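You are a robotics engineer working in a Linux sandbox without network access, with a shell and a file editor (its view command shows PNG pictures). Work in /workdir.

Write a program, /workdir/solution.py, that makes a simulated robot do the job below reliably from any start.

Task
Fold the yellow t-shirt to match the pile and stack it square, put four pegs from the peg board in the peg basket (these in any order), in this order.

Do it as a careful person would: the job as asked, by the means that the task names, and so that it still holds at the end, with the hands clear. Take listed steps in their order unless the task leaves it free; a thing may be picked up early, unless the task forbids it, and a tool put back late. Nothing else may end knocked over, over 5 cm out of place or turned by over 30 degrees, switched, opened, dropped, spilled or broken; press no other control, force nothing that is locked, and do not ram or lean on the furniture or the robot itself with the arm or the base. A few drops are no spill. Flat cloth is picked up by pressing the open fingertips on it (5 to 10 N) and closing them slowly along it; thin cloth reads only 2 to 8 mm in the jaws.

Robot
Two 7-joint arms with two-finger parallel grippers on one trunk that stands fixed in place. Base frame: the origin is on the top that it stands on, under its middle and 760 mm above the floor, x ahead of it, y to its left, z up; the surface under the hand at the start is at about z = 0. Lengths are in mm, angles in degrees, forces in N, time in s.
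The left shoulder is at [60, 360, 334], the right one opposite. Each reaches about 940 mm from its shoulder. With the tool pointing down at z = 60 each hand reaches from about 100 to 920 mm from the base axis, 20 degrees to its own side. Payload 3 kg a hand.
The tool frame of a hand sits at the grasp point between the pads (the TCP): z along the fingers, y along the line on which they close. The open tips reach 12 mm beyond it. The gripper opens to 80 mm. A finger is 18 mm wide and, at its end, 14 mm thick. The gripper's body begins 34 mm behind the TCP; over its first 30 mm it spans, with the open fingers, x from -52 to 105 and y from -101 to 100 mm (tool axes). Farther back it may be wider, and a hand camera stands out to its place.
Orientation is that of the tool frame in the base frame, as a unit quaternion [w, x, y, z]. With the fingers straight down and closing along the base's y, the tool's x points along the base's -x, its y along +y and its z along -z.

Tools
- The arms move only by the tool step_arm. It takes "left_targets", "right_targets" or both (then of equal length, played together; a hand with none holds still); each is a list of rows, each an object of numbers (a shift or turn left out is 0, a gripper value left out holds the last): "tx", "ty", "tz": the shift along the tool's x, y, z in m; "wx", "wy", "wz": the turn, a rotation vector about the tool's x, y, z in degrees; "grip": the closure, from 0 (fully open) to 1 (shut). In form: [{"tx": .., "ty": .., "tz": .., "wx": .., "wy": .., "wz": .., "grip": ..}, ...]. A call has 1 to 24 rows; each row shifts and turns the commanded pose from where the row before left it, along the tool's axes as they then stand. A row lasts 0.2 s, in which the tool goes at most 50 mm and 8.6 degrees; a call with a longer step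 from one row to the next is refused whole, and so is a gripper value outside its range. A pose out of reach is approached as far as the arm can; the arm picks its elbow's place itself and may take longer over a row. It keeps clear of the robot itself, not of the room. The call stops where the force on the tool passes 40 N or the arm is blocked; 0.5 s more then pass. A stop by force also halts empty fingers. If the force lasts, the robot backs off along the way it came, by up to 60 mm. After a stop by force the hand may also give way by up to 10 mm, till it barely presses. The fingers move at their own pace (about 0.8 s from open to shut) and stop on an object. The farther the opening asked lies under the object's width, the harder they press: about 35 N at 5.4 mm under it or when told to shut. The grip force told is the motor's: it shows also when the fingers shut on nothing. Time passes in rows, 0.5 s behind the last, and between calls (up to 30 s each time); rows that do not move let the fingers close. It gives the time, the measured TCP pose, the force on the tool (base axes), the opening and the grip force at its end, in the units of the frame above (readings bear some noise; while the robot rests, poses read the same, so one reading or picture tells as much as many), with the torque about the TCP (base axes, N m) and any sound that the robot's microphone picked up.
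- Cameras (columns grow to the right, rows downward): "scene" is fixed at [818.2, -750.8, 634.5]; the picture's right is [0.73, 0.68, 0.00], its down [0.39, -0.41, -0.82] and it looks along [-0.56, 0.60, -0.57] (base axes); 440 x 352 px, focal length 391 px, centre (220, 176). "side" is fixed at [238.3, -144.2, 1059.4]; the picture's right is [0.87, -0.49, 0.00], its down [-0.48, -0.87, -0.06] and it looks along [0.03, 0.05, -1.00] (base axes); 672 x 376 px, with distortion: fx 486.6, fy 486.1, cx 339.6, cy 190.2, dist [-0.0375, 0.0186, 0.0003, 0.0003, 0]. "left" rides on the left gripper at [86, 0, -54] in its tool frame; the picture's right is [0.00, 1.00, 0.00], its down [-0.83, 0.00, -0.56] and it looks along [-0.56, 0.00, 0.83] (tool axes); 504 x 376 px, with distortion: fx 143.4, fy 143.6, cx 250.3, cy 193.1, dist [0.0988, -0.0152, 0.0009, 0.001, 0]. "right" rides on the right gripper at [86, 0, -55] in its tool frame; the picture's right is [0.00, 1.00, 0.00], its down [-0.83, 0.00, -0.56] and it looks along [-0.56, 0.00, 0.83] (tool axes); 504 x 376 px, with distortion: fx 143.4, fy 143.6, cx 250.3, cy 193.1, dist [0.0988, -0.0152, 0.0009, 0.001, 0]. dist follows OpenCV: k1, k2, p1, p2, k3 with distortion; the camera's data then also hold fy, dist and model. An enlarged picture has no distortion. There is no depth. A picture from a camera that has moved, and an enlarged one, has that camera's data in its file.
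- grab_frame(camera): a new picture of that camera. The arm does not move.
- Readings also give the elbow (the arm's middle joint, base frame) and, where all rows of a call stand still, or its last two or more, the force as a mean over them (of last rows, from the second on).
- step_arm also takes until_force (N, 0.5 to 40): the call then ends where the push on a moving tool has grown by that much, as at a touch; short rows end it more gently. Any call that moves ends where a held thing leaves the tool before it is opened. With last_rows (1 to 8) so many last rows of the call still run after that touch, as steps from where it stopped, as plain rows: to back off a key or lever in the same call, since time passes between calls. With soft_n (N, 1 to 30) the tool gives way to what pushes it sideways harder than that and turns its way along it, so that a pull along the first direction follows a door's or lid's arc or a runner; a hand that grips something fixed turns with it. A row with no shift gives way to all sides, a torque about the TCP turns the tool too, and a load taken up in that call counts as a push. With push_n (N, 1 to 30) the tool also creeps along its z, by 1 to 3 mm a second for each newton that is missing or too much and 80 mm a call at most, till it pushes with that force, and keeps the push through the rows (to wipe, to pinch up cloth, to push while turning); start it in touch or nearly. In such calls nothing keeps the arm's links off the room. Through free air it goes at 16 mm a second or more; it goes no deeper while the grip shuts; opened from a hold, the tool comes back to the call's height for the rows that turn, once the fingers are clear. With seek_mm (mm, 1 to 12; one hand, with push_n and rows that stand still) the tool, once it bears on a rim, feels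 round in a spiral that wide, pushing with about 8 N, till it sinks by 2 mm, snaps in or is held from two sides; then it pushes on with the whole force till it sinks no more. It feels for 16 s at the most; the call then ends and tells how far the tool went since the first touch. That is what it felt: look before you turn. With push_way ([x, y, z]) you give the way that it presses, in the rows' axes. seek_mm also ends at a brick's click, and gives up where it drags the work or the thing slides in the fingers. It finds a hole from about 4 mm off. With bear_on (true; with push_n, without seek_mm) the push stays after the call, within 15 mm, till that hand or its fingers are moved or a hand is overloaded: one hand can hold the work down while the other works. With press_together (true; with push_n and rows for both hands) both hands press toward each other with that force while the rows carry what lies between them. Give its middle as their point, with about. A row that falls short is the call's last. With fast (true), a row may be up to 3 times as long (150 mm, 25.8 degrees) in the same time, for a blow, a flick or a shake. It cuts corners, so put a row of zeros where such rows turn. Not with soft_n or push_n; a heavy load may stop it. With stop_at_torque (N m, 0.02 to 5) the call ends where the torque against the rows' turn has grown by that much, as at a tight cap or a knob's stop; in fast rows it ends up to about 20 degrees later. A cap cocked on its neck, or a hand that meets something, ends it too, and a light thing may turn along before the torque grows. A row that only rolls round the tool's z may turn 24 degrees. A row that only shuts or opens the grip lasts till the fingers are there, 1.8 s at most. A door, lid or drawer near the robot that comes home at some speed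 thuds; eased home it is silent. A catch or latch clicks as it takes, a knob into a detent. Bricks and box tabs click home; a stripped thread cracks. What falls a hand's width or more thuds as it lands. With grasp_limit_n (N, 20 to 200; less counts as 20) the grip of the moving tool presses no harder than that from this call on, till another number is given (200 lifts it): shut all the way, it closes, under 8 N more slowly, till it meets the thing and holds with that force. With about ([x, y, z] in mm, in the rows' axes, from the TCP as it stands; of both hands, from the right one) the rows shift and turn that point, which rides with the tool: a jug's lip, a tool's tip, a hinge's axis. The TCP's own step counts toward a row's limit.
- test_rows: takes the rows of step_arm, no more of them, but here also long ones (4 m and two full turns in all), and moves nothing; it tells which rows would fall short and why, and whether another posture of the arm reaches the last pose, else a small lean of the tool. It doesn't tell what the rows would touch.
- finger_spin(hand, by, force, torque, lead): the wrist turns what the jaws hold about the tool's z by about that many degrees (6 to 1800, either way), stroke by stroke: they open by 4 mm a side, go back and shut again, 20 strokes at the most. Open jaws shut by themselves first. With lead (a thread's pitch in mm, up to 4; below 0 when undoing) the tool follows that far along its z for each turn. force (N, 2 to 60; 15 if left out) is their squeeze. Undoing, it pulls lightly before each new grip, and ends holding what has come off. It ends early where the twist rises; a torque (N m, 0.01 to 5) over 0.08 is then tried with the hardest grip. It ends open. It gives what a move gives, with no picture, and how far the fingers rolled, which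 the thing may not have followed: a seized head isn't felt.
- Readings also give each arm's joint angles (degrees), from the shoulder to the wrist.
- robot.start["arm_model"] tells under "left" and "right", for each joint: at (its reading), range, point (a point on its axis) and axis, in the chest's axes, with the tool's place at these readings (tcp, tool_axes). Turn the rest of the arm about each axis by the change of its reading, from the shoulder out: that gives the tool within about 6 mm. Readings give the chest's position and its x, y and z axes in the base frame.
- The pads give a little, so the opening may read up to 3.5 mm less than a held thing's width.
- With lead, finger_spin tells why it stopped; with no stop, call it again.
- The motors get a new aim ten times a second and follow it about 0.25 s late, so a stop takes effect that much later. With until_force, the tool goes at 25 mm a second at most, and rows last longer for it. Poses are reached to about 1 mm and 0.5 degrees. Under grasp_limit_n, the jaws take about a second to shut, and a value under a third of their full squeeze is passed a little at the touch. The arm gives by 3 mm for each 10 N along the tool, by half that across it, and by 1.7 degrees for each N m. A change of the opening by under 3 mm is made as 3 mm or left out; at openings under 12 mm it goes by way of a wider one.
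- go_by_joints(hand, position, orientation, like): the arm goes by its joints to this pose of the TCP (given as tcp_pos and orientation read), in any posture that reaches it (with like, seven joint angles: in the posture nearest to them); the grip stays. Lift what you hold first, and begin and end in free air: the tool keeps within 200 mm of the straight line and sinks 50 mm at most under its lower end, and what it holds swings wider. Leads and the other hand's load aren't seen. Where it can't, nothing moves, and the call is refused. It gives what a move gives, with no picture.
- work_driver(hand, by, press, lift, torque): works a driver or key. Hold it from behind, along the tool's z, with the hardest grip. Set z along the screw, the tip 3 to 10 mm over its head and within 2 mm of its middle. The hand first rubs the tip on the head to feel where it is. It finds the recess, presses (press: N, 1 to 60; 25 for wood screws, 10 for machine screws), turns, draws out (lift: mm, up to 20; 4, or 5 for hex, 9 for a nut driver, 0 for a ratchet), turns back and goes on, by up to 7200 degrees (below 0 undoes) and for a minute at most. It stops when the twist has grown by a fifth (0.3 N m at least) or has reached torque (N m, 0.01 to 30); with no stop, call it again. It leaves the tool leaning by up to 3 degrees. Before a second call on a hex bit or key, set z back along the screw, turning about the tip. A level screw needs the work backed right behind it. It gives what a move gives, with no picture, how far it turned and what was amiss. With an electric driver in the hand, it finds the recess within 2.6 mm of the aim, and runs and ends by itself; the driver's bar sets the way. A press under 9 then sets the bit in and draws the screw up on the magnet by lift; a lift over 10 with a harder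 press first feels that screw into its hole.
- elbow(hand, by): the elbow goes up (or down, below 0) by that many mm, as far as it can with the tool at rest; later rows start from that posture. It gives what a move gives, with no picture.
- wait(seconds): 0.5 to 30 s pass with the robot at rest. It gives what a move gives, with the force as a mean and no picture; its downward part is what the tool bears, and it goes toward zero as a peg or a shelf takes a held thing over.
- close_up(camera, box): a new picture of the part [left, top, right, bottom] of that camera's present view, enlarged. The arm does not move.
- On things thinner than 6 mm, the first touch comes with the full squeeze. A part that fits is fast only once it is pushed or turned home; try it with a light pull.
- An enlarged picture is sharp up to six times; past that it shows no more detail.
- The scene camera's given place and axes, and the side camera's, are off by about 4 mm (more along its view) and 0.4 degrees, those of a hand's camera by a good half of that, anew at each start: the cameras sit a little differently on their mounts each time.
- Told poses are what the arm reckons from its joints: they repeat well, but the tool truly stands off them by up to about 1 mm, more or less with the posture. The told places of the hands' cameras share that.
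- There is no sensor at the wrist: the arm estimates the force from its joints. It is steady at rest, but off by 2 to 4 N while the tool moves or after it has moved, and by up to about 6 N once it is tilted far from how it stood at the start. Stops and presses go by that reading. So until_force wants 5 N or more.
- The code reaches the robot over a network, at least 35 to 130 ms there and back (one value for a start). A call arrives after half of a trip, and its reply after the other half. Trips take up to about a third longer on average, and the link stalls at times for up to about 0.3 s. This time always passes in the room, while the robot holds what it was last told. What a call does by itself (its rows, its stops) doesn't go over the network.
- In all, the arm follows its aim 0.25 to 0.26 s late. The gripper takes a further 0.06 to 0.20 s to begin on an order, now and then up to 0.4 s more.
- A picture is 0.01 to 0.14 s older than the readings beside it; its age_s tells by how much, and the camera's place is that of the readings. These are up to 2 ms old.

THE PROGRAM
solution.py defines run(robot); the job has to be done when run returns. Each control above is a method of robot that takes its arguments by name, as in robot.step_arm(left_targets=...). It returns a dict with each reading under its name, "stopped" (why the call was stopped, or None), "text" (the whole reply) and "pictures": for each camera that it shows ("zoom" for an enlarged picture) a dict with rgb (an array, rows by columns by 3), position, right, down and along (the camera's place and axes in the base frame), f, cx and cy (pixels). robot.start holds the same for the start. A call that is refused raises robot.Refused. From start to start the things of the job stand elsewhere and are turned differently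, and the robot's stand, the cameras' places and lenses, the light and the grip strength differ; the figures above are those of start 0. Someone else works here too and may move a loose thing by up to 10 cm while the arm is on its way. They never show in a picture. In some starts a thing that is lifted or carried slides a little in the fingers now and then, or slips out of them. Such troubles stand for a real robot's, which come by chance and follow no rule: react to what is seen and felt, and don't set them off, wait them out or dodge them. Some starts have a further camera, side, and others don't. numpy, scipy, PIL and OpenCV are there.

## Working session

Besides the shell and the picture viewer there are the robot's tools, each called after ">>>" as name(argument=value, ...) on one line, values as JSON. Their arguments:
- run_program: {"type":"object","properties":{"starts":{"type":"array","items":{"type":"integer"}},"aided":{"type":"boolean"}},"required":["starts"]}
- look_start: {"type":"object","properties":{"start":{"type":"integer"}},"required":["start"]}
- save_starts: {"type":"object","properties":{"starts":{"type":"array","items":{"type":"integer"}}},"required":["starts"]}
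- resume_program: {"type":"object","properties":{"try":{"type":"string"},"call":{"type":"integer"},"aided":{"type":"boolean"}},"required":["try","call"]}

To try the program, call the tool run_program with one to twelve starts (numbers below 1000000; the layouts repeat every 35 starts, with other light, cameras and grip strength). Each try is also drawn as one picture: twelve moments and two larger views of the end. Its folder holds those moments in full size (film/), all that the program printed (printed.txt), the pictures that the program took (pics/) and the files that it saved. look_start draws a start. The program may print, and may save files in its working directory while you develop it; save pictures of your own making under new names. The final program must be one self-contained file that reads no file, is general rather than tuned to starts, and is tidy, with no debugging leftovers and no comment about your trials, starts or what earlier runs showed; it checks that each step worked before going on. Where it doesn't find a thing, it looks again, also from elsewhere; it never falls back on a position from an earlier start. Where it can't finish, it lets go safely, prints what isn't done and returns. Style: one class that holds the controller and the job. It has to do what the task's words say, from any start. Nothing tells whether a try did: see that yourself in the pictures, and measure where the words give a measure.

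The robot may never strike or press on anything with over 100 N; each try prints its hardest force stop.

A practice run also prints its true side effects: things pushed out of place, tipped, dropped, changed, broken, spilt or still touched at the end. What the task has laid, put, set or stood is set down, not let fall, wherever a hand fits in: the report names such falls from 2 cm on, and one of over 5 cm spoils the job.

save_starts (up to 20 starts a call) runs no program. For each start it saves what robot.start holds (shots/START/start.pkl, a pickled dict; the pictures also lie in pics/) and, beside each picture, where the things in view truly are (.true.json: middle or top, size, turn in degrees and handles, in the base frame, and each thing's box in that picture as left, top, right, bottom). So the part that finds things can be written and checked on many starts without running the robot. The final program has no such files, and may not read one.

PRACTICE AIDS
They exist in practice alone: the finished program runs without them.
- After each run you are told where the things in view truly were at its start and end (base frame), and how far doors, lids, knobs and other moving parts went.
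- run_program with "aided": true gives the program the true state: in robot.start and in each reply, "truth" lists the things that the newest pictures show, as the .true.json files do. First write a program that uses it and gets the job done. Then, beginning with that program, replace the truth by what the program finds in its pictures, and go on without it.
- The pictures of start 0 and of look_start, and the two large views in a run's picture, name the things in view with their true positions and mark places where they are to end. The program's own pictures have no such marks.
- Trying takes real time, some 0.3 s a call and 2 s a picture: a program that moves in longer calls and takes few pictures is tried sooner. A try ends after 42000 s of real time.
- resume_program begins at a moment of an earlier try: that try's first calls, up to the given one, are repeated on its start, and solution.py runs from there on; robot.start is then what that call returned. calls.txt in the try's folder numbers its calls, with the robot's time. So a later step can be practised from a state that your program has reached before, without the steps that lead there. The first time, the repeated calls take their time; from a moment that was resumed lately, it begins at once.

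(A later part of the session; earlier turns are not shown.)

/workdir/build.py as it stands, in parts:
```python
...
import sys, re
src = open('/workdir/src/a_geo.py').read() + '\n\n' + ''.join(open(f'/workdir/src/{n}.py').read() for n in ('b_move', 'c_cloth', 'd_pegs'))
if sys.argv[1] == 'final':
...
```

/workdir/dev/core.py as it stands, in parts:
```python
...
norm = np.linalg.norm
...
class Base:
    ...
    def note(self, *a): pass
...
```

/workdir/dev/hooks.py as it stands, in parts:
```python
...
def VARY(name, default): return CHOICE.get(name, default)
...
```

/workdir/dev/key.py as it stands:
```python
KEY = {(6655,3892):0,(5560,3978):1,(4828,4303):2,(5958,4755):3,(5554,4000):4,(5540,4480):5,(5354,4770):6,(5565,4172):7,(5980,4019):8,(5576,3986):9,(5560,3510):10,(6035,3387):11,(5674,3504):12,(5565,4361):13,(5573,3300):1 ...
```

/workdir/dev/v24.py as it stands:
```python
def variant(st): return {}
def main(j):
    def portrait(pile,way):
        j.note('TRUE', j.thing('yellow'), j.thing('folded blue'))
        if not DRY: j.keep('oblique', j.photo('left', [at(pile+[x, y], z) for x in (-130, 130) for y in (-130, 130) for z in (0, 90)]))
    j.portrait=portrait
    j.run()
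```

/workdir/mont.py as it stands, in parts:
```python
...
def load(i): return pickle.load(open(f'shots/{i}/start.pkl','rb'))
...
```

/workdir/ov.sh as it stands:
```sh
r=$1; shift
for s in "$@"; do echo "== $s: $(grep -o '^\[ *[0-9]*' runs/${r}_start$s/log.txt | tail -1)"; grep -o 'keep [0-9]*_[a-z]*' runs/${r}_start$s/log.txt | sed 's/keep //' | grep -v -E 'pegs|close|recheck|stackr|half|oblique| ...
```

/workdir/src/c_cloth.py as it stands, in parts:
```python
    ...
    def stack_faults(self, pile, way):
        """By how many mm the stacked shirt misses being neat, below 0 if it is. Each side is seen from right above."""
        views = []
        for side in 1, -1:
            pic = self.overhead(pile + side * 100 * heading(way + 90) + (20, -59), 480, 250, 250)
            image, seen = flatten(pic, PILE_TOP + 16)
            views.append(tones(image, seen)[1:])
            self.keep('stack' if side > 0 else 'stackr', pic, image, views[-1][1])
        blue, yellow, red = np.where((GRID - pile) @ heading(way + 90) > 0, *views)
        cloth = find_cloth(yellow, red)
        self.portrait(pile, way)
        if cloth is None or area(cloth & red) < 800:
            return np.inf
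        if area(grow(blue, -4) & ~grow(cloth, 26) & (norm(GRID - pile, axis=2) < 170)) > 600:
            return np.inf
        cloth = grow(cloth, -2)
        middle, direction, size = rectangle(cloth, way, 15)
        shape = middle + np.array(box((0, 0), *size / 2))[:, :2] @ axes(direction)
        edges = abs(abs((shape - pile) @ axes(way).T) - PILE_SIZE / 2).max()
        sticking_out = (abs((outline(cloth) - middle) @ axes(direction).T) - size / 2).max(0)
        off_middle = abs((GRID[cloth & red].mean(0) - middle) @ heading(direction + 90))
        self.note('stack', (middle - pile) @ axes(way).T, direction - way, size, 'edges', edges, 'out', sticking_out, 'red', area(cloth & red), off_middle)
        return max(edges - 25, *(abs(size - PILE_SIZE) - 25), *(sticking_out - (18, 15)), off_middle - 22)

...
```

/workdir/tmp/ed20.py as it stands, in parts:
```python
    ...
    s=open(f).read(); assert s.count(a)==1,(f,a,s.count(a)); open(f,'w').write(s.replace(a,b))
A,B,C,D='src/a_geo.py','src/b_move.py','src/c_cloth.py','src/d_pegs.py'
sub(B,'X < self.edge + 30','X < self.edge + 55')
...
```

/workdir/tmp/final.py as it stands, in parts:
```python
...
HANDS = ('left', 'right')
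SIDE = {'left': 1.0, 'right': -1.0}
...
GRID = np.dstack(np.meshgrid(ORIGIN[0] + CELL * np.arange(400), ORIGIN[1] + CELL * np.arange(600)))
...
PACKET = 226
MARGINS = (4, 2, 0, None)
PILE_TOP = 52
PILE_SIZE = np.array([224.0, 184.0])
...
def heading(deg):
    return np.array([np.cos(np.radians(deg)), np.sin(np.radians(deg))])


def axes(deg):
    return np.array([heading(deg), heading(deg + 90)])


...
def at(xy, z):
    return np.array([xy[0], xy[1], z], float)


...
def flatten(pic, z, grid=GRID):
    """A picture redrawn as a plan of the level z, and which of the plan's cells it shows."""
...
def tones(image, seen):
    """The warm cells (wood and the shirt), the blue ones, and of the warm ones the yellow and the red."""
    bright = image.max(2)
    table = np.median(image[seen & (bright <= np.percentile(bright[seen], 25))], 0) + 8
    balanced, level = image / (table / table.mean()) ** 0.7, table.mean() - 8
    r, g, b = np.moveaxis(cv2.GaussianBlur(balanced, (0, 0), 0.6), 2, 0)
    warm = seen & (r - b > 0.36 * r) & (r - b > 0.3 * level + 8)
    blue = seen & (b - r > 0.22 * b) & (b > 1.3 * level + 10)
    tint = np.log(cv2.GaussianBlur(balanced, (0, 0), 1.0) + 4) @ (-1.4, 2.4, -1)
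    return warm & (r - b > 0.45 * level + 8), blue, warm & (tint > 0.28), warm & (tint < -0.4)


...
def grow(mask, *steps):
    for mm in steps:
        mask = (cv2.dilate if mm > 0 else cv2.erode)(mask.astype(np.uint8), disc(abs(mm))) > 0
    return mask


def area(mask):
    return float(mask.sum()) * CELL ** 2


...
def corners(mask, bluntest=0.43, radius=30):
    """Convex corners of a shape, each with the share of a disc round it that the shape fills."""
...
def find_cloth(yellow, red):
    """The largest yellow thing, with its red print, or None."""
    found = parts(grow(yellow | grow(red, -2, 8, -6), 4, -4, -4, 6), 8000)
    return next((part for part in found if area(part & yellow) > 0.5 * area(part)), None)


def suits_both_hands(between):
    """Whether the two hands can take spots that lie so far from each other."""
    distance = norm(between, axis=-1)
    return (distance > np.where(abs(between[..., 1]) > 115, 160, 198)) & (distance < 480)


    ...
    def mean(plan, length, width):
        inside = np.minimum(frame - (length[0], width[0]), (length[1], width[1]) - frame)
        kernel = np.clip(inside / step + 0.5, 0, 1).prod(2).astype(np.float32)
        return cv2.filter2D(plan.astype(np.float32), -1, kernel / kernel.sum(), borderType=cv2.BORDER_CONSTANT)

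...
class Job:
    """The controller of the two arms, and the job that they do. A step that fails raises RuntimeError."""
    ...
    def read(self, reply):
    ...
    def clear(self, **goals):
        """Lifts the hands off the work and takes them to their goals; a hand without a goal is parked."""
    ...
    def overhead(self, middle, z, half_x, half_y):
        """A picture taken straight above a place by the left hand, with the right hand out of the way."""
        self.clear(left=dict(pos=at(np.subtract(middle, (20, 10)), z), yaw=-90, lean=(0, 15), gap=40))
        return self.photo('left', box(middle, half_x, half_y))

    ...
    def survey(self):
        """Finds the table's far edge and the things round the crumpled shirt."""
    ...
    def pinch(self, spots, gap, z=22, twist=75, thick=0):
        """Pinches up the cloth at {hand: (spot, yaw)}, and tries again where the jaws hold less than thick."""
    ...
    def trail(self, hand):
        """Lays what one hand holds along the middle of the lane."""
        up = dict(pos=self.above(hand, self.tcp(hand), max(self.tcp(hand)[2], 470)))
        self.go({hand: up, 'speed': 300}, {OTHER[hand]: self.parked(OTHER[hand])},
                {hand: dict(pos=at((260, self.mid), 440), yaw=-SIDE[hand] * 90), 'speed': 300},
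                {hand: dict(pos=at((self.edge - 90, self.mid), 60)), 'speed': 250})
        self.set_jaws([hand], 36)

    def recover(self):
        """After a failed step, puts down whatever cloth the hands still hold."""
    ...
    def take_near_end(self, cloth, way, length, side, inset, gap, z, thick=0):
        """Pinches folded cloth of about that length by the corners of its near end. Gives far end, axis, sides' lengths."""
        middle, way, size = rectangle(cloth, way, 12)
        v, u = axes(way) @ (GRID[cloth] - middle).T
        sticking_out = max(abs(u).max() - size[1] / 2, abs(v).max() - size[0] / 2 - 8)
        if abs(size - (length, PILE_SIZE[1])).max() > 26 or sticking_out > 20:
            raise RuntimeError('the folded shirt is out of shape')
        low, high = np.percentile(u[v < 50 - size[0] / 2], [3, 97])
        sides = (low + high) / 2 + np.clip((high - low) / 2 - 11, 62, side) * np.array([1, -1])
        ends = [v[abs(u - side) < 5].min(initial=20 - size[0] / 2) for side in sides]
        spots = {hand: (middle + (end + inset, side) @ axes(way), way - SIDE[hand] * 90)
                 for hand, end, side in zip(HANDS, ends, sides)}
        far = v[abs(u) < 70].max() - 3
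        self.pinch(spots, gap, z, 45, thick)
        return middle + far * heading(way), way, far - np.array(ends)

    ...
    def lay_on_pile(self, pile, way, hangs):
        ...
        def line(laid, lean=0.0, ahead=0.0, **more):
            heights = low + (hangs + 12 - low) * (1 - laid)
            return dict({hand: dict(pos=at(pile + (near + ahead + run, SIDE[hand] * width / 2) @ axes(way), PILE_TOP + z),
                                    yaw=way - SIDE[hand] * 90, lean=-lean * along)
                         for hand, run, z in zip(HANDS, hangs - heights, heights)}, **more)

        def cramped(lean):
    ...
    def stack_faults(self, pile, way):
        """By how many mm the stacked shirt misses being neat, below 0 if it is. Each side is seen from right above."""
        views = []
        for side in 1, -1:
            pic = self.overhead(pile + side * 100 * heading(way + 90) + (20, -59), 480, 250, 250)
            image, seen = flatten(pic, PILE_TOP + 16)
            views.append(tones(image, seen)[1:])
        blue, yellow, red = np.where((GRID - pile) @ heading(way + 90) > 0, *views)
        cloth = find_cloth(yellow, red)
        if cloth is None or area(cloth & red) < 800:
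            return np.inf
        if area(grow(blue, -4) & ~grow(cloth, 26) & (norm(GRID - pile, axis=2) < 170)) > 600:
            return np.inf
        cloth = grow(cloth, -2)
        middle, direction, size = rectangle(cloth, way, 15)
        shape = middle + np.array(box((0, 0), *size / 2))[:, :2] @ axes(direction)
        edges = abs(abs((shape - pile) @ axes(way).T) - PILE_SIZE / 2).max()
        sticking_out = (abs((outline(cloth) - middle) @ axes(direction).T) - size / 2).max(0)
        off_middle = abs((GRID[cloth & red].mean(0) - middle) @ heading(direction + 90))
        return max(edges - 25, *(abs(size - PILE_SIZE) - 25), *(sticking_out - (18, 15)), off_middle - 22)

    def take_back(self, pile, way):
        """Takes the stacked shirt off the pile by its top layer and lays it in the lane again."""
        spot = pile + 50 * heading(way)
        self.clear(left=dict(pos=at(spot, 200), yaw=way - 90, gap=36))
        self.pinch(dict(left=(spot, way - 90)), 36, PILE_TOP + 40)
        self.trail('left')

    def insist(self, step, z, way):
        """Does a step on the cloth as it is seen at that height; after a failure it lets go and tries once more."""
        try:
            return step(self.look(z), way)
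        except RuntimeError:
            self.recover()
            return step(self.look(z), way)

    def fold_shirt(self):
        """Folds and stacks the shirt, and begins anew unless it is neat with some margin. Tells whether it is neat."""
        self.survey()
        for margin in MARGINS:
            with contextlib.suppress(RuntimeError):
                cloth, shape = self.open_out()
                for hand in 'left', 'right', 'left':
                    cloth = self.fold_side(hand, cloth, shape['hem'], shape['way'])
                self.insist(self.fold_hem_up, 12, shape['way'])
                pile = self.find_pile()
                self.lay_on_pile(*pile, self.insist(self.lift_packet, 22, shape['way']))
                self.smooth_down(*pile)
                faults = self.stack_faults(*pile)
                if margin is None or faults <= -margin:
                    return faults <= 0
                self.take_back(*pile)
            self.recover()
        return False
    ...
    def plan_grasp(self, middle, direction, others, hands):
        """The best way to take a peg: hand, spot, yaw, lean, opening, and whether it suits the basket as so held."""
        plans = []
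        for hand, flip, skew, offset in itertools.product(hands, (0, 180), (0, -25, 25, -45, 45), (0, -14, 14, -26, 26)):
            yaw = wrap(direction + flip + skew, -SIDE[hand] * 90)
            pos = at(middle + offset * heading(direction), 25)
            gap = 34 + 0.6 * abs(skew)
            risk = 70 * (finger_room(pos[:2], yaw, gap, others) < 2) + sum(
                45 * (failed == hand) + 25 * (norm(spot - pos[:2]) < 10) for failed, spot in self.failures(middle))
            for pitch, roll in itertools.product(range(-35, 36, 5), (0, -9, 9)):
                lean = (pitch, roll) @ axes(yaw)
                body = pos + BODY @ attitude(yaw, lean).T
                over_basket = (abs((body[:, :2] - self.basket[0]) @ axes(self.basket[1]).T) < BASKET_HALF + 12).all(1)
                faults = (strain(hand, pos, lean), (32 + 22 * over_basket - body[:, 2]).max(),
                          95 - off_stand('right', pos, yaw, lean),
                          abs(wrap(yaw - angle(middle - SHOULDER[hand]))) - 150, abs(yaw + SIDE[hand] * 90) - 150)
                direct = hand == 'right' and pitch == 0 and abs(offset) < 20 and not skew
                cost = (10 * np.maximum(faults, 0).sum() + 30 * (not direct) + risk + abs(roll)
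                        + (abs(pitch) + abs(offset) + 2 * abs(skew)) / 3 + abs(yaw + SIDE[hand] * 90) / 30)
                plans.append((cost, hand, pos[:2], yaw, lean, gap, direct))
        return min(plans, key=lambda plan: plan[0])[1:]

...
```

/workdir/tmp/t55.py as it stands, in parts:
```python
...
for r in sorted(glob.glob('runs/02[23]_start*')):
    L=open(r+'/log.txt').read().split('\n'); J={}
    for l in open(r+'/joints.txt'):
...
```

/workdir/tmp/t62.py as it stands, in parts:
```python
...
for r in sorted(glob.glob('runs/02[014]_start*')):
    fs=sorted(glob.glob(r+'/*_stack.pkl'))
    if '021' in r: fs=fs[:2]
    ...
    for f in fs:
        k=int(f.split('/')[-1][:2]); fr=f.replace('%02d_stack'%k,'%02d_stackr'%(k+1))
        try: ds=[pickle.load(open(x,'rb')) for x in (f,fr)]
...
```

View /workdir/tmp/o.jpg

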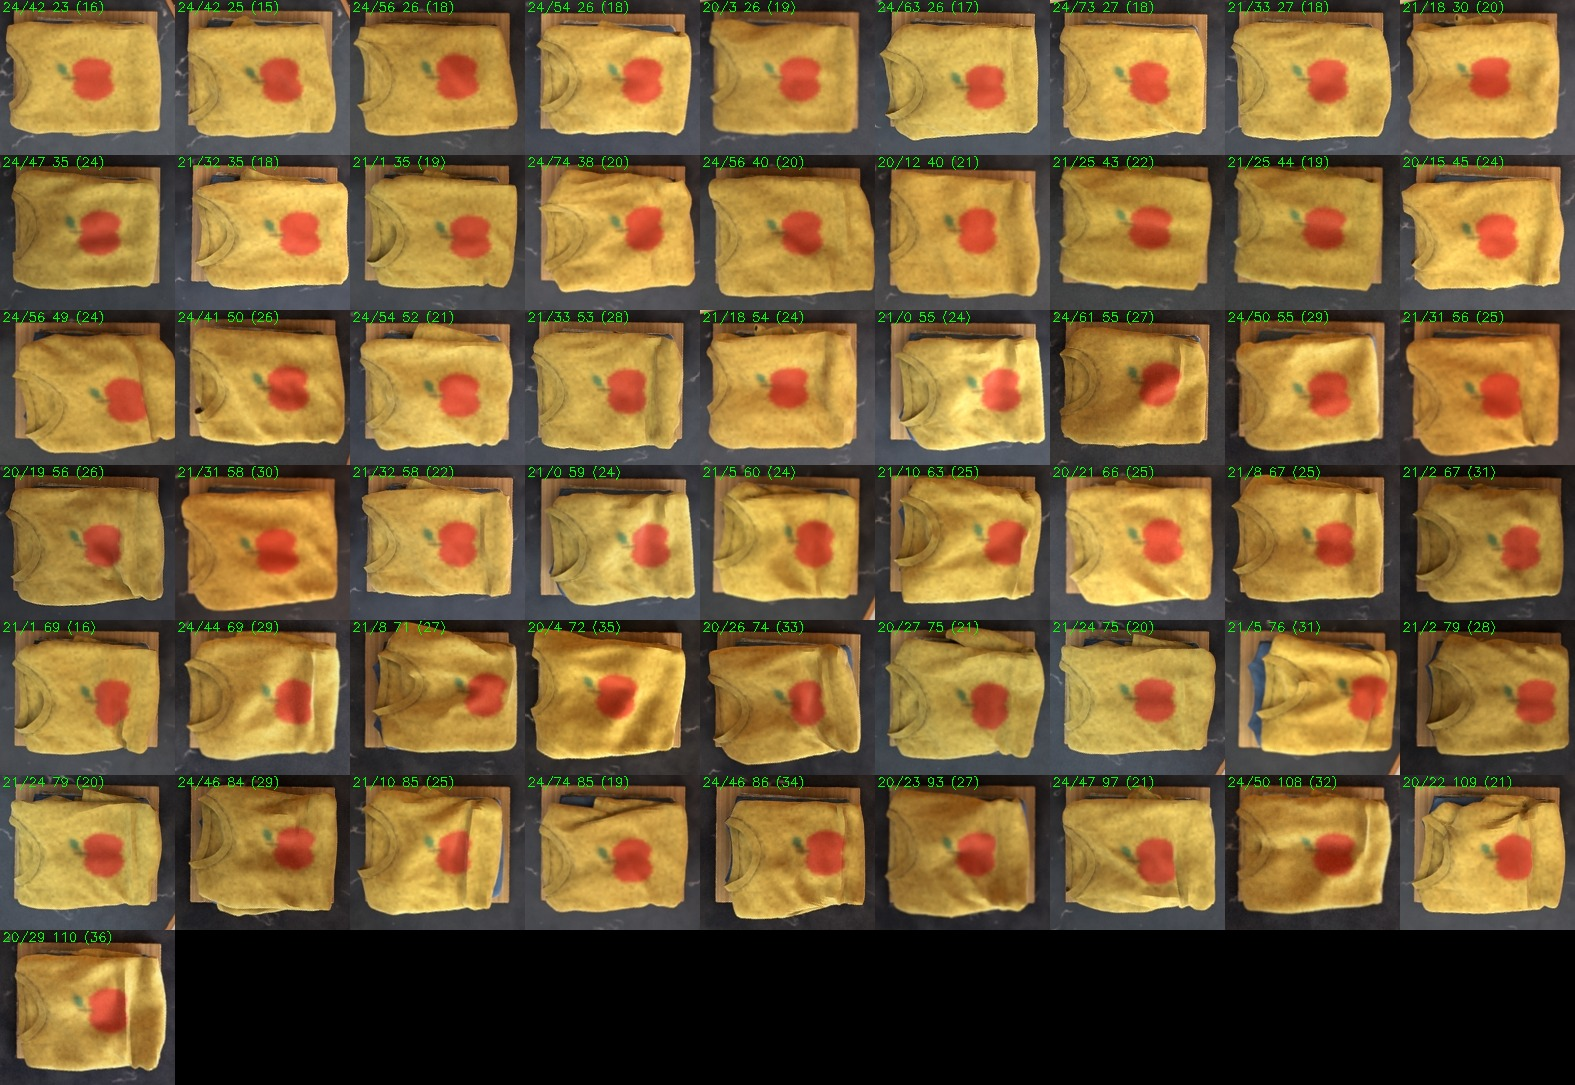

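```bash
cd /workdir; python3 - <<'E'
import re
p='src/a_geo.py'; s=open(p).read()
s=s.replace("MARGINS = (4, 2, 0, None)","MARGINS = (4, 3, 2, 1, 0, None)")
s=s.replace("    r, g, b = np.moveaxis(cv2.GaussianBlur(balanced","    r, _, b = np.moveaxis(cv2.GaussianBlur(balanced")
s=s.replace('''def suits_both_hands(between):''','''def creasing(image, yellow, red, zone):
    """How sharply the shading changes in a zone of the shirt, away from its edges and print; 1 is a deep crease."""
    cloth = find_cloth(yellow, red)
    if cloth is None:
        return 0
    leaf = grow(cloth, -6) & grow(cloth & red, 30) & (image[..., 1] > image[..., 0])
    plain = zone & grow(cloth, -14) & ~grow(cloth & red, 8) & ~grow(leaf, 10)
    steepness = ndi.gaussian_gradient_magnitude(np.log(image[..., 1] + 4), 1.0)[plain]
    return 10 * np.ptp(np.percentile(steepness, [50, 97])) if plain.any() else 0


def suits_both_hands(between):''')
open(p,'w').write(s)
p='src/c_cloth.py'; s=open(p).read()
s=s.replace('''"""Pinches folded cloth of about that length by the corners of its near end. Gives far end, axis, sides' lengths."""''','''"""Pinches folded cloth of about that length by its near corners. Gives far end, axis and the sides' lengths."""''')
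s=s.replace('''            return dict({hand: dict(pos=at(pile + (near + ahead + run, SIDE[hand] * width / 2) @ axes(way), PILE_TOP + z),
                                    yaw=way - SIDE[hand] * 90, lean=-lean * along)
                         for hand, run, z in zip(HANDS, hangs - heights, heights)}, **more)
''','''            spots = pile + np.c_[near + ahead + hangs - heights, (width / 2, -width / 2)] @ axes(way)
            return dict({hand: dict(pos=at(spot, PILE_TOP + z), yaw=way - SIDE[hand] * 90, lean=-lean * along)
                         for hand, spot, z in zip(HANDS, spots, heights)}, **more)
''')
s=s.replace('''        views = []
        for side in 1, -1:''','''        views, creases = [], []
        for side in 1, -1:''')
s=s.replace('''            views.append(tones(image, seen)[1:])
''','''            views.append(tones(image, seen)[1:])
            creases.append(creasing(image, *views[-1][1:], (GRID - pile) @ heading(way) > 10))
''')
s=s.replace("'red', area(cloth & red), off_middle)","'red', area(cloth & red), off_middle, 'creases', creases)")
s=s.replace('''        return max(edges - 25, *(abs(size - PILE_SIZE) - 25), *(sticking_out - (18, 15)), off_middle - 22)''','''        return max(edges - 25, *(abs(size - PILE_SIZE) - 25), *(sticking_out - (18, 15)), off_middle - 22,
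                   10 * (np.mean(creases) - 1))''')
open(p,'w').write(s)
p='src/d_pegs.py'; s=open(p).read()
s=s.replace('''        plans = []
        for hand, flip, skew, offset in itertools.product(hands, (0, 180), (0, -25, 25, -45, 45), (0, -14, 14, -26, 26)):''','''        plans, skews, offsets = [], (0, -25, 25, -45, 45), (0, -14, 14, -26, 26)
        for hand, flip, skew, offset in itertools.product(hands, (0, 180), skews, offsets):''')
open(p,'w').write(s)
E
python3 build.py final tmp/final.py; awk 'length>120{print FILENAME":"FNR": "length": "$0}' tmp/final.py
cat > tmp/t63.py <<'E'
import sys,glob,pickle,numpy as np,cv2,re
G={}; exec(open('/workdir/tmp/final.py').read(),G); globals().update({k:v for k,v in G.items() if k[0]!='_'})
R=[]
for r in sorted(glob.glob('runs/024_start*')):
    log=open(r+'/log.txt').read()
    piles=re.findall(r'pile \[([^\]]*)\] ([-\d.]+)',log); res=re.findall(r'RESULT ([-\d.inf]+)',log)
    for i,f in enumerate(sorted(glob.glob(r+'/*_stack.pkl'))):
        k=int(f.split('/')[-1][:2]); fr=f.replace('%02d_stack'%k,'%02d_stackr'%(k+1))
        pics=[pickle.load(open(x,'rb'))['pic'] for x in (f,fr)]
        way=float(piles[-1][1]); pile=np.array(eval(piles[-1][0]))-3*heading(way)
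        j=Job.__new__(Job); it=iter(pics); j.overhead=lambda *a: next(it)
        v=j.stack_faults(pile,way); print(r[-2:],i,res[i],'%.1f'%v); R.append((float(res[i]),v))
R=np.array(R)
for M in (4,2,0,None),(4,3,2,1,0,None),(4,3,2,0,None),(4,2,2,0,0,None):
    p=1;n=0;bad=0;cre=0
    for m in M:
        n+=p; ok=R[:,1]<=-m if m is not None else np.ones(len(R),bool)
        bad+=p*(ok&(R[:,0]>0)).mean(); cre+=p*(ok&(R[:,1]>R[:,0]+.3)&(R[:,1]>-3.5)).mean(); p*=1-ok.mean()
    print(M,'attempts %.2f bad %.3f creased %.3f'%(n,bad,cre))
E
python3 tmp/t63.py
```

```text
1353 lines
41 0 -6.2 -5.1
42 0 0.75 0.7
42 1 -7.3 -7.3
44 0 -4.1 -2.9
46 0 -3.4 -2.1
46 1 -6.4 -1.3
47 0 1.79 1.8
47 1 -7.0 -6.6
50 0 -3.6 -4.3
50 1 -5.6 0.8
54 0 1.1 1.1
54 1 -3.5 -3.5
56 0 -2.6 -2.7
56 1 7.9 8.1
56 2 -6.6 -6.6
61 0 -5.5 -4.5
63 0 -6.3 -6.3
73 0 -6.9 -6.9
74 0 -3.9 -3.9
74 1 -5.8 -1.8
(4, 2, 0, None) attempts 1.86 bad 0.011 creased 0.115
(4, 3, 2, 1, 0, None) attempts 2.04 bad 0.001 creased 0.058
(4, 3, 2, 0, None) attempts 2.03 bad 0.005 creased 0.058
(4, 2, 2, 0, 0, None) attempts 1.91 bad 0.001 creased 0.101
```

```bash
cd /workdir; grep -h TROUBLE runs/0{19,20,21,24}_start*/log.txt | sed -E 's/stopped in row [0-9]+ //; s/\(the readings are.*one//; s/; the commanded.*one//; s/[0-9]+(\.[0-9]+)?/N/g' | cut -c1-170 | sort | uniq -c | sort -rn | head -40; grep -A12 'take_back' runs/024_start56/log.txt | head -30 | cut -c1-170; cat tmp/dry10.py; cat dev/fake.py | head -60
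```

```text
     19     TROUBLE the peg is not in the jaws basket_pegs>take_peg
     12     TROUBLE a hand cannot get to its place basket_pegs>take_peg>clear>travel
      7     TROUBLE (left hand): the force on the tool passed its limit at N N  blaming>pinch>play
      5     TROUBLE the peg is not where it was seen basket_pegs>take_peg
      5     TROUBLE the cloth is not caught fold_side>pinch
      4     TROUBLE an arm fell short of its goal basket_pegs>take_peg>go>play
      4     TROUBLE a finger has landed on something basket_pegs>take_peg
      4     TROUBLE (right hand): the force on the tool passed its limit at N N  blaming>pinch>play
      3     TROUBLE the cloth is not caught open_out>shake>spread>hoist>pinch
      3     TROUBLE an arm fell short of its goal open_out>shake>spread>hoist>pinch>go>play
      3     TROUBLE a hand cannot get to its place open_out>shake>spread>hoist>pinch>travel
      2     TROUBLE the shirt does not come open blaming>fold_shirt>open_out
      2     TROUBLE the cloth is not caught open_out>shake>turn>hoist>pinch
      1     TROUBLE the cloth has slipped open_out>shake>spread>hoist>check_hold
      1     TROUBLE an arm fell short of its goal insist>fold_hem_up>take_near_end>pinch>go>play
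      1     TROUBLE an arm fell short of its goal blaming>fold_shirt>lay_on_pile>go>play
      1     TROUBLE (right hand): the held thing left the tool open_out>shake>spread>stretch>go>play
      1     TROUBLE (right hand): the held thing left the tool basket_pegs>put_in_basket>go>play
      1     TROUBLE (right hand): the force on the tool passed its limit at N N  blaming>pinch>nip>play
      1     TROUBLE (right hand): the force on the tool passed its limit at N N  blaming>pinch>go>play
      1     TROUBLE (right hand): the force on the tool passed its limit at N N  basket_pegs>take_peg>go>play
      1     TROUBLE (right hand): the arm was blocked blaming>fold_shirt>lay_on_pile>go>play
      1     TROUBLE (right hand): the arm was blocked (forearm on the other arm) blaming>fold_shirt>fold_hem_up>turn_over>go>play
      1     TROUBLE (left hand): the held thing left the tool open_out>shake>spread>stretch>go>play
      1     TROUBLE (left hand): the held thing left the tool basket_pegs>set_down>go>play
      1     TROUBLE (left hand): the force on the tool passed its limit at N N  open_out>shake>turn>hoist>pinch>set_jaws>go>play
      1     TROUBLE (left hand): the force on the tool passed its limit at N N  open_out>shake>lay_by_hem>hoist>go>play
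import sys,os,pickle,glob,json,numpy as np,cv2
sys.path[:0]=['/workdir','/workdir/dev']; os.chdir('/workdir/tmp/dry')
from fake import Fake; import solution as S; from solution import *
S.DRY=True
def poly(P):
    m=np.zeros(GRID.shape[:2],np.uint8); cv2.fillPoly(m,[np.round((np.array(P)-ORIGIN)/CELL).astype(np.int32)],1); return m>0
half=[(0,155),(260,155),(237,181),(310,236),(390,130),(420,55)]
for run,pile in (('008_start9',((320,387),-17)),('008_start1',((347,385),-9)),('008_start26',((395,399),-24)),('008_start4',((369,343),31)),('009_start19',((378,377),17))):
    st=int(run[9:]); d=pickle.load(open(f'/workdir/runs/{run}/01_survey.pkl','rb'))
    r=Fake(st,lambda s,c:(d['pic'],d['truth'])); j=Job(r); j.keep=lambda *a,**k:None; j.survey(); print('==',st,j.edge,j.lane)
    m=j.look(); r.taut=440; j.shake(m,None,False); j.look(); r.taut=1e9; print('spread',r.r['time_s'])
    j.turn(np.array([340,j.mid+140]),np.array([350,j.mid-140])); j.look(); print('turn',r.r['time_s'],j.ends)
    j.lay_by_hem(j.ends[1],j.ends[0]); j.look(); print('lay',r.r['time_s'],j.ends)
    j.lay_by_hem(*j.ends); j.look(); print('lay2',r.r['time_s'],j.ends)
    e=j.ends
    way=angle(e[0]-e[1])-90; o=np.mean(e,0)-12*heading(way); m=poly([o+(v,u)@axes(way) for v,u in half]+[o+(v,-u)@axes(way) for v,u in half[::-1]])
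    U=(GRID-o)@heading(way+90); V=(GRID-o)@heading(way); ms=[m&(U<93),m&(abs(U)<93),m&(abs(U)<93)&(V>180)]
    def look(z=0): j.overhead((360,j.mid),560,300,300); return ms.pop(0)
    j.look=look
    for h in HANDS: m=j.fold_side(h,m,o,way)
    print('flips',r.r['time_s']); j.fold_hem_up(m,way); j.overhead(pile[0],480,230,230); j.lay_on_pile(np.array(pile[0],float),pile[1],j.lift_packet(j.look(),way)); j.portrait=lambda *a:None; j.smooth_down(np.array(pile[0],float),pile[1]); j.stack_faults(np.array(pile[0],float),pile[1]); print("stack",r.r['time_s']); j.take_back(np.array(pile[0],float),pile[1]); print('back',r.r['time_s'])
"""dry run: kinematic fake robot, checks row limits, reach and rough clearance"""
import sys, os, pickle, numpy as np, traceback
sys.path.insert(0,'/workdir/dev'); import kin
from scipy.spatial.transform import Rotation as Rot
class Refused(Exception): pass
def balls(h,q):
    p,R,pts,ax=kin.fk(h,q); B=[]
    def seg(a,b,r,tag,n=6):
        for t in np.linspace(0,1,n): B.append((*(a+(b-a)*t),r,tag))
    seg(pts[0]-[0,0,300],pts[0],75,0); seg(pts[0]-ax[1]*60,pts[0]+ax[1]*60,62,0,3)
    seg(pts[0],pts[3],62,1); seg(pts[3],pts[4],55,2); seg(pts[4],p-R[:,2]*210,48,3,3); seg(p-R[:,2]*270,p-R[:,2]*120,47,3,4)
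    seg(p+R@[-10,-68,-70],p+R@[-10,68,-70],38,4); seg(p+R@[50,0,-70],p+R@[78,0,-62],27,4,2)
    return np.array(B)
def where():
    return '>'.join(f.name for f in traceback.extract_stack() if f.name not in ('<module>','go','play','step_arm','where','check','run','travel'))
class Fake:
    Refused=Refused
    def __init__(s, start, pics=None):
        s.start=pickle.load(open(f'/workdir/shots/{start}/start.pkl','rb')); s.r=dict(s.start); s.pics=pics; s.q={h:np.array(s.r[h+'_joint angles']) for h in ('left','right')}; s.said=set()
    def check(s):
        A,B=balls('left',s.q['left']),balls('right',s.q['right']); out=[]
        D=np.linalg.norm(A[:,None,:3]-B[None,:,:3],axis=2)-A[:,None,3]-B[None,:,3]; i,j=np.unravel_index(D.argmin(),D.shape)
        out.append((D.min(),'arms L%d R%d'%(A[i,4],B[j,4])))
        for n,X in (('L',A),('R',B)):
            out.append(((np.hypot(X[:,0],X[:,1])-X[:,3]-25).min(),n+' pole'))
            a,b=X[X[:,4]<=1],X[X[:,4]>=3]; out.append(((np.linalg.norm(a[:,None,:3]-b[None,:,:3],axis=2)-a[:,None,3]-b[None,:,3]).min(),n+' self'))
        return min(out)
    def step_arm(s, **k):
        r=dict(s.r); S={}; worst=(1e9,); bad=None
        for h in ('left','right'):
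            if k.get(h+'_targets'):
                w,x,y,z=r[h+'_orientation']; S[h]=[np.array(r[h+'_tcp_pos']),Rot.from_quat([x,y,z,w]).as_matrix()]; n=len(k[h+'_targets']); assert n<=24
        for i in range(n):
            for h in S:
                row=k[h+'_targets'][i]; p,R=S[h]
                t=np.array([row.get(a,0) for a in ('tx','ty','tz')])*1000; w=np.array([row.get(a,0) for a in ('wx','wy','wz')]); m=3 if k.get('fast') else 1
                assert np.linalg.norm(t)<=50*m and np.linalg.norm(w)<=8.6*m,(t,w)
                assert not (k.get('fast') and 'push_n' in k)
                p=p+R@t; R=R@Rot.from_rotvec(w,degrees=True).as_matrix(); q=s.q[h].copy(); q[0]+=q[2]*.3*np.cos(np.radians(q[1])); q[2]*=.7; s.q[h],e=kin.ik(h,p,R,q,margin=1); S[h]=[p,R]
                if e>3 and (not bad or e>bad[0]): bad=(e.round(),h,p.round(),s.q[h].round())
                if 'grip' in row: r[h+'_gripper_width']=max(4,80*(1-row['grip'])); r[h+'_grip_force']=33*(row['grip']>.9)
            c=s.check()
            if c[0]<worst[0]: worst=(*c,[S[h][0].round() for h in S])
            if 'until_force' in k and len(S)==2 and np.linalg.norm(S['left'][0]-S['right'][0])>getattr(s,'taut',1e9): r['stopped']='the force on the tool changed as was asked'; break
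        else: r['stopped']=None
        if bad: print('REACH',where(),*bad)
        if worst[0]<25: print('CLOSE',where(),round(worst[0]),*worst[1:])
        for h,(p,R) in S.items():
            if 'push_n' in k: p=np.r_[p[:2],15]
            x,y,z,w=Rot.from_matrix(R).as_quat(); r[h+'_tcp_pos']=p; r[h+'_orientation']=[w,x,y,z]; r[h+'_joint angles']=s.q[h].round()
        r['time_s']+=n*0.2+0.65+2.5*('push_n' in k); r['text']=''; s.r=r; return r
    def go_by_joints(s,hand,position,orientation,like):
        w,x,y,z=orientation; s.q[hand],e=kin.ik(hand,np.array(position),Rot.from_quat([x,y,z,w]).as_matrix(),like); print('JOINTS',where(),hand,np.round(position),s.q[hand].round(),round(e))
        s.r=dict(s.r,**{hand+'_tcp_pos':position,hand+'_orientation':orientation,hand+'_joint angles':s.q[hand]}); return s.r
    def wait(s,seconds): s.r=dict(s.r,time_s=s.r['time_s']+seconds); return s.r
    def close_up(s,camera,box):
        p,t=s.pics(s,camera); return dict(pictures={'zoom':p,camera:p},truth=t)
    def grab_frame(s,camera): return s.close_up(camera,None)
```

```bash
cd /workdir; python3 - <<'E'
p='src/c_cloth.py'; s=open(p).read()
a=s.index("    def take_back(self, pile, way):"); b=s.index("    def insist(")
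s=s[:a]+'''    def take_back(self, pile, way):
        """Takes the shirt off the pile by its top layer, if it is seen there, and lays it in the lane again."""
        for _ in range(4):
            image, seen = flatten(self.overhead(pile, 480, 230, 230), PILE_TOP + 16)
            cloth = find_cloth(*tones(image, seen)[2:])
            spots = [] if cloth is None else GRID[grow(cloth, -30) & (norm(GRID - pile, axis=2) < 90)]
            self.note('on pile', len(spots))
            if not len(spots):
                return
            spot = spots[norm(spots - pile - 50 * heading(way), axis=1).argmin()]
            with contextlib.suppress(RuntimeError):
                self.clear(left=dict(pos=at(spot, 200), yaw=way - 90, gap=36))
                self.pinch(dict(left=(spot, way - 90)), 36, PILE_TOP + 40)
                self.trail('left')
            self.recover()
        raise RuntimeError('the shirt does not come off the pile')

'''+s[b:]
s=s.replace('''        self.survey()
        for margin in VARY('margins', MARGINS):
            with contextlib.suppress(RuntimeError):
                cloth, shape''','''        self.survey()
        pile = None
        for margin in VARY('margins', MARGINS):
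            with contextlib.suppress(RuntimeError):
                if pile:
                    self.take_back(*pile)
                cloth, shape''')
s=s.replace('''                    return faults <= 0
                self.take_back(*pile)
''','''                    return faults <= 0
''')
open(p,'w').write(s)
E
tail -32 src/c_cloth.py; python3 build.py dev dev/v24.py; timeout 500 python3 tmp/dry10.py 2>&1 | tail -50 | cut -c1-200
cat > tmp/t64.py <<'E'
import sys,glob,pickle,numpy as np,cv2,re
G={}; exec(open('/workdir/tmp/final.py').read(),G); globals().update({k:v for k,v in G.items() if k[0]!='_'})
for r in sorted(glob.glob('runs/024_start*')):
    log=open(r+'/log.txt').read(); piles=re.findall(r'pile \[([^\]]*)\] ([-\d.]+)',log)
    way=float(piles[-1][1]); pile=np.array(eval(piles[-1][0]))-3*heading(way)
    pics=[pickle.load(open(sorted(glob.glob(r+'/*_%s.pkl'%n))[-1],'rb'))['pic'] for n in ('stack','pile')]
    j=Job.__new__(Job); it=iter(pics); j.overhead=lambda *a: next(it); calls=[]
    j.clear=lambda **k:None; j.trail=lambda h:None; j.recover=lambda:None; j.pinch=lambda s,*a:calls.append(((s['left'][0]-pile)@axes(way).T).round())
    j.take_back(pile,way); print(r[-2:],calls)
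E
python3 build.py final tmp/final.py; python3 tmp/t64.py
```

```text
        raise RuntimeError('the shirt does not come off the pile')

    def insist(self, step, z, way):
        """Does a step on the cloth as it is seen at that height; after a failure it lets go and tries once more."""
        try:
            return step(self.look(z), way)
        except RuntimeError:
            self.blame()
            self.recover()
            return step(self.look(z), way)

    def fold_shirt(self):
        """Folds and stacks the shirt, and begins anew unless it is neat with some margin. Tells whether it is neat."""
        self.survey()
        pile = None
        for margin in VARY('margins', MARGINS):
            with contextlib.suppress(RuntimeError):
                if pile:
                    self.take_back(*pile)
                cloth, shape = self.open_out()
                for hand in 'left', 'right', 'left':
                    cloth = self.fold_side(hand, cloth, shape['hem'], shape['way'])
                self.insist(self.fold_hem_up, 12, shape['way'])
                pile = self.find_pile()
                self.lay_on_pile(*pile, self.insist(self.lift_packet, 22, shape['way']))
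                self.smooth_down(*pile)
                faults = self.stack_faults(*pile)
                self.note('RESULT', faults)
                if margin is None or faults <= -margin:
                    return faults <= 0
            self.recover()
        return False
1505 lines
turn 44.349999999999994 [array([249.91073722, -62.00013306]), array([530.0892899 , -61.99993779])]
lay 64.25 [array([192.00002779, 191.00028498]), array([ 191.99983028, -100.9998748 ])]
lay2 85.99999999999999 [array([192.00020101, 191.00014585]), array([ 192.00012627, -101.0005252 ])]
JOINTS fold_side>look>overhead>clear>repose>go_by_joints left [340.  28. 560.] [ 54. -12.   1.  97.  -9. 107. -37.] 0
flips 124.69999999999995
CLOSE lay_on_pile 24 arms L2 R3 [array([415., 433., 107.]), array([372., 296., 107.])]
CLOSE lay_on_pile 20 arms L2 R3 [array([361., 450., 294.]), array([318., 312., 293.])]
stack 186.75
back 187.8
== 1 624.0 (np.float64(-300.0), np.float64(184.0))
spread 24.6
turn 42.3 [array([530.08934107,  41.99986992]), array([249.91077033,  41.99986347])]
lay 62.4 [array([237.35251181, 143.78179233]), array([ 186.64730083, -143.78157186])]
lay2 84.14999999999999 [array([237.35245752, 143.78156348]), array([ 186.64733339, -143.78154047])]
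JOINTS fold_side>look>overhead>clear>repose>go_by_joints left [340. -68. 560.] [ 60.   4.  -0.  78.  -8. 111. -32.] 0
flips 122.49999999999997
stack 183.9
back 184.95000000000002
== 26 624.0 (np.float64(-190.0), np.float64(250.0))
spread 26.650000000000006
turn 43.300000000000004 [array([249.91080405, -68.99985682]), array([530.08924868, -69.00000936])]
lay 63.2 [array([232.31949567, 189.57931904]), array([191.68076544, -99.57915499])]
lay2 82.5 [array([232.31949612, 189.57925986]), array([191.68065793, -99.57915892])]
JOINTS fold_side>look>overhead>clear>repose>go_by_joints left [340.  21. 560.] [ 54. -11.   0.  95.  -9. 108. -37.] 0
flips 120.99999999999999
CLOSE lay_on_pile 13 arms L2 R3 [array([303., 519., 318.]), array([244., 387., 318.])]
CLOSE lay_on_pile 18 arms L2 R3 [array([495., 433., 107.]), array([437., 302., 107.])]
CLOSE lay_on_pile>set_jaws 19 arms L2 R3 [array([508., 428.,  94.]), array([449., 296.,  94.])]
CLOSE lay_on_pile 14 arms L2 R3 [array([442., 457., 296.]), array([383., 325., 296.])]
stack 181.60000000000002
back 182.65000000000003
== 4 570.0 (np.float64(-240.0), np.float64(252.0))
spread 25.400000000000002
turn 43.3 [array([249.91074389, -92.99996318]), array([530.08919567, -92.99989449])]
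lay 63.39999999999999 [array([192.00024162, 145.99998919]), array([ 192.00023941, -145.99974383])]
lay2 85.14999999999998 [array([192.00008506, 146.00015078]), array([ 192.00004736, -146.00014372])]
JOINTS fold_side>look>overhead>clear>repose>go_by_joints right [ 400. -400.  340.] [ -7. -38.   0. 153.   0.  65. -87.] 0
JOINTS fold_side>look>overhead>clear>repose>go_by_joints left [340.  -3. 560.] [ 56.  -7.   0.  91.  -9. 108. -35.] 0
flips 123.64999999999995
stack 184.04999999999998
back 185.1
== 19 624.0 (np.float64(-280.0), np.float64(146.0))
spread 25.000000000000004
turn 42.699999999999996 [array([530.08929269,  35.00001688]), array([249.91073305,  34.9999731 ])]
lay 62.599999999999994 [array([237.35240076, 143.78185875]), array([ 186.64749197, -143.78179387])]
lay2 81.89999999999999 [array([237.35245915, 143.7818298 ]), array([ 186.64748772, -143.78178254])]
JOINTS fold_side>look>overhead>clear>repose>go_by_joints left [340. -75. 560.] [ 61.   5.  -0.  77.  -8. 111. -31.] 0
flips 123.74999999999996
stack 185.35
back 186.4
1364 lines
41 [array([50.,  0.])]
42 [array([51.,  0.])]
44 [array([49.,  1.])]
46 [array([51.,  1.])]
47 [array([50., -0.])]
50 [array([49., -1.])]
54 [array([49., -1.])]
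56 [array([50., -1.])]
61 [array([49., -0.])]
63 [array([51., -0.])]
73 [array([51., -0.])]
74 [array([50., -0.])]
```

```bash
cd /workdir; grep -l Traceback runs/0{17,18,19,20,21,22,23,24}_start*/log.txt; python3 build.py final; rm -rf src_025; cp -r src src_025; awk 'length>120' solution.py | wc -l; grep -n -i -E 'VARY|self\.(note|keep|saw|show|blame|zoom|portrait)|truth|open\(|#' solution.py; python3 -c "
import sys; sys.path.insert(0,'/workdir'); import solution; print('ok')"; grep -n -B2 -A2 'except' solution.py | head -120
```

```text
runs/017_start5/log.txt
1364 lines
0
385:    # Moving the arms
527:    # Looking
597:    # Handling cloth
731:    # Opening the shirt out
915:    # Folding and stacking
1155:    # The pegs
ok
422-            try:
423-                self.read(self.robot.step_arm(**call))
424:            except self.robot.Refused as refusal:
425-                raise RuntimeError(refusal) from None
426-            stopped = self.reading['stopped']
--
480-            self.read(self.robot.go_by_joints(hand=hand, position=np.asarray(pos, float).tolist(),
481-                                              orientation=turn.tolist(), like=like.tolist()))
482:        except self.robot.Refused:
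483-            return
484-        if gap is not None and abs(self.opening(hand) - gap) > 3:
--
490-        try:
491-            self.go(*legs)
492:        except RuntimeError:
493-            if self.reading['stopped']:
494-                raise
--
666-        try:
667-            self.go(*legs)
668:        except RuntimeError:
669-            self.check_hold()
670-            self.go(*(dict(leg, speed=0.6 * leg['speed']) for leg in legs[-2:]))
--
909-            try:
910-                self.shake(cloth, hem, true)
911:            except RuntimeError:
912-                self.recover()
913-        raise RuntimeError('the shirt does not come open')
--
990-                    self.draw_in(hand, hem, way)
991-                self.draw_off({taker: at(-18 * out, 16) if taker == hand else at(-32 * out, 5) for taker in spots})
992:            except RuntimeError:
993-                self.set_jaws(HANDS, 30)
994-            cloth = self.look(12)
--
1129-        try:
1130-            return step(self.look(z), way)
1131:        except RuntimeError:
1132-            self.recover()
1133-            return step(self.look(z), way)
--
1254-            if not 9 < self.opening(hand) < 21:
1255-                raise RuntimeError('the peg is not in the jaws')
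1256:        except RuntimeError:
1257-            self.missed.append((hand, spot))
1258-            raise
--
1337-                    self.set_down(hand, place, yaw, lean, 40)
1338-                    self.missed = [miss for miss in self.missed if norm(miss[1] - place) > 60]
1339:            except RuntimeError:
1340-                self.give_up_peg(others)
1341-        return count
--
1346-            if not self.fold_shirt():
1347-                print('Not done: the shirt does not lie neatly on the pile.')
1348:        except RuntimeError as trouble:
1349-            print(f'Not done: the shirt is not stacked ({trouble}).')
1350-        try:
--
1352-            if count < 4:
1353-                print(f'Not done: only {count} of the four pegs were set down in the basket.')
1354:        except RuntimeError as trouble:
1355-            print(f'Not done: the pegs are not all in the basket ({trouble}).')
1356-        try:
1357-            self.clear()
1358:        except RuntimeError as trouble:
1359-            print(f'Not done: the hands are not parked ({trouble}).')
1360-
```

```bash
cd /workdir; grep -A16 Traceback runs/017_start5/log.txt | cut -c1-200; sed -n 1,8p solution.py
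```

```text
    Traceback (most recent call last):
  File "solution.py", line 1262, in basket_pegs
    self.set_down(hand, place, yaw, lean, 40, 0)
    ~~~~~~~~~~~~~^^^^^^^^^^^^^^^^^^^^^^^^^^^^^^^
  File "solution.py", line 1192, in set_down
    self.go({hand: dict(pos=at(spot, 90), yaw=yaw, lean=lean), 'speed': 250},
    ~~~~~~~^^^^^^^^^^^^^^^^^^^^^^^^^^^^^^^^^^^^^^^^^^^^^^^^^^^^^^^^^^^^^^^^^^
            {hand: dict(pos=at(spot, start), lean=lean), 'speed': 100})
            ^^^^^^^^^^^^^^^^^^^^^^^^^^^^^^^^^^^^^^^^^^^^^^^^^^^^^^^^^^^
  File "solution.py", line 470, in go
    return self.play(tracks, **options)
           ~~~~~~~~~^^^^^^^^^^^^^^^^^^^
  File "solution.py", line 449, in play
    raise RuntimeError('an arm fell short of its goal')
RuntimeError: an arm fell short of its goal

During handling of the above exception, another exception occurred:
--
Traceback (most recent call last):
  File "solution.py", line 1302, in run
    try: main(j)
         ~~~~^^^
  File "solution.py", line 1296, in main
    if time.time()-j.t0<4800: print('pegs',j.basket_pegs())
                                           ~~~~~~~~~~~~~^^
  File "solution.py", line 1267, in basket_pegs
    self.drop_peg()
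    ~~~~~~~~~~~~~^^
  File "solution.py", line 1236, in drop_peg
    self.go(self.shifted([hand], (0, 0, max(95 - self.tcp(hand)[2], 1)), 150))
    ~~~~~~~^^^^^^^^^^^^^^^^^^^^^^^^^^^^^^^^^^^^^^^^^^^^^^^^^^^^^^^^^^^^^^^^^^^
  File "solution.py", line 470, in go
    return self.play(tracks, **options)
           ~~~~~~~~~^^^^^^^^^^^^^^^^^^^
  File "solution.py", line 449, in play
"""Folds the yellow t-shirt and stacks it on its pile, then puts the four pegs in their basket.

The shirt is shaken out and laid face down with its collar away from the robot. Its sides are folded in and its hem
is folded up. The packet is lifted by that fold and laid on the pile, which turns it over, so the collar is on top.
Everything is found in pictures of the hand cameras, redrawn as plans of the table. Units are mm and degrees.
"""
import contextlib
import itertools
```

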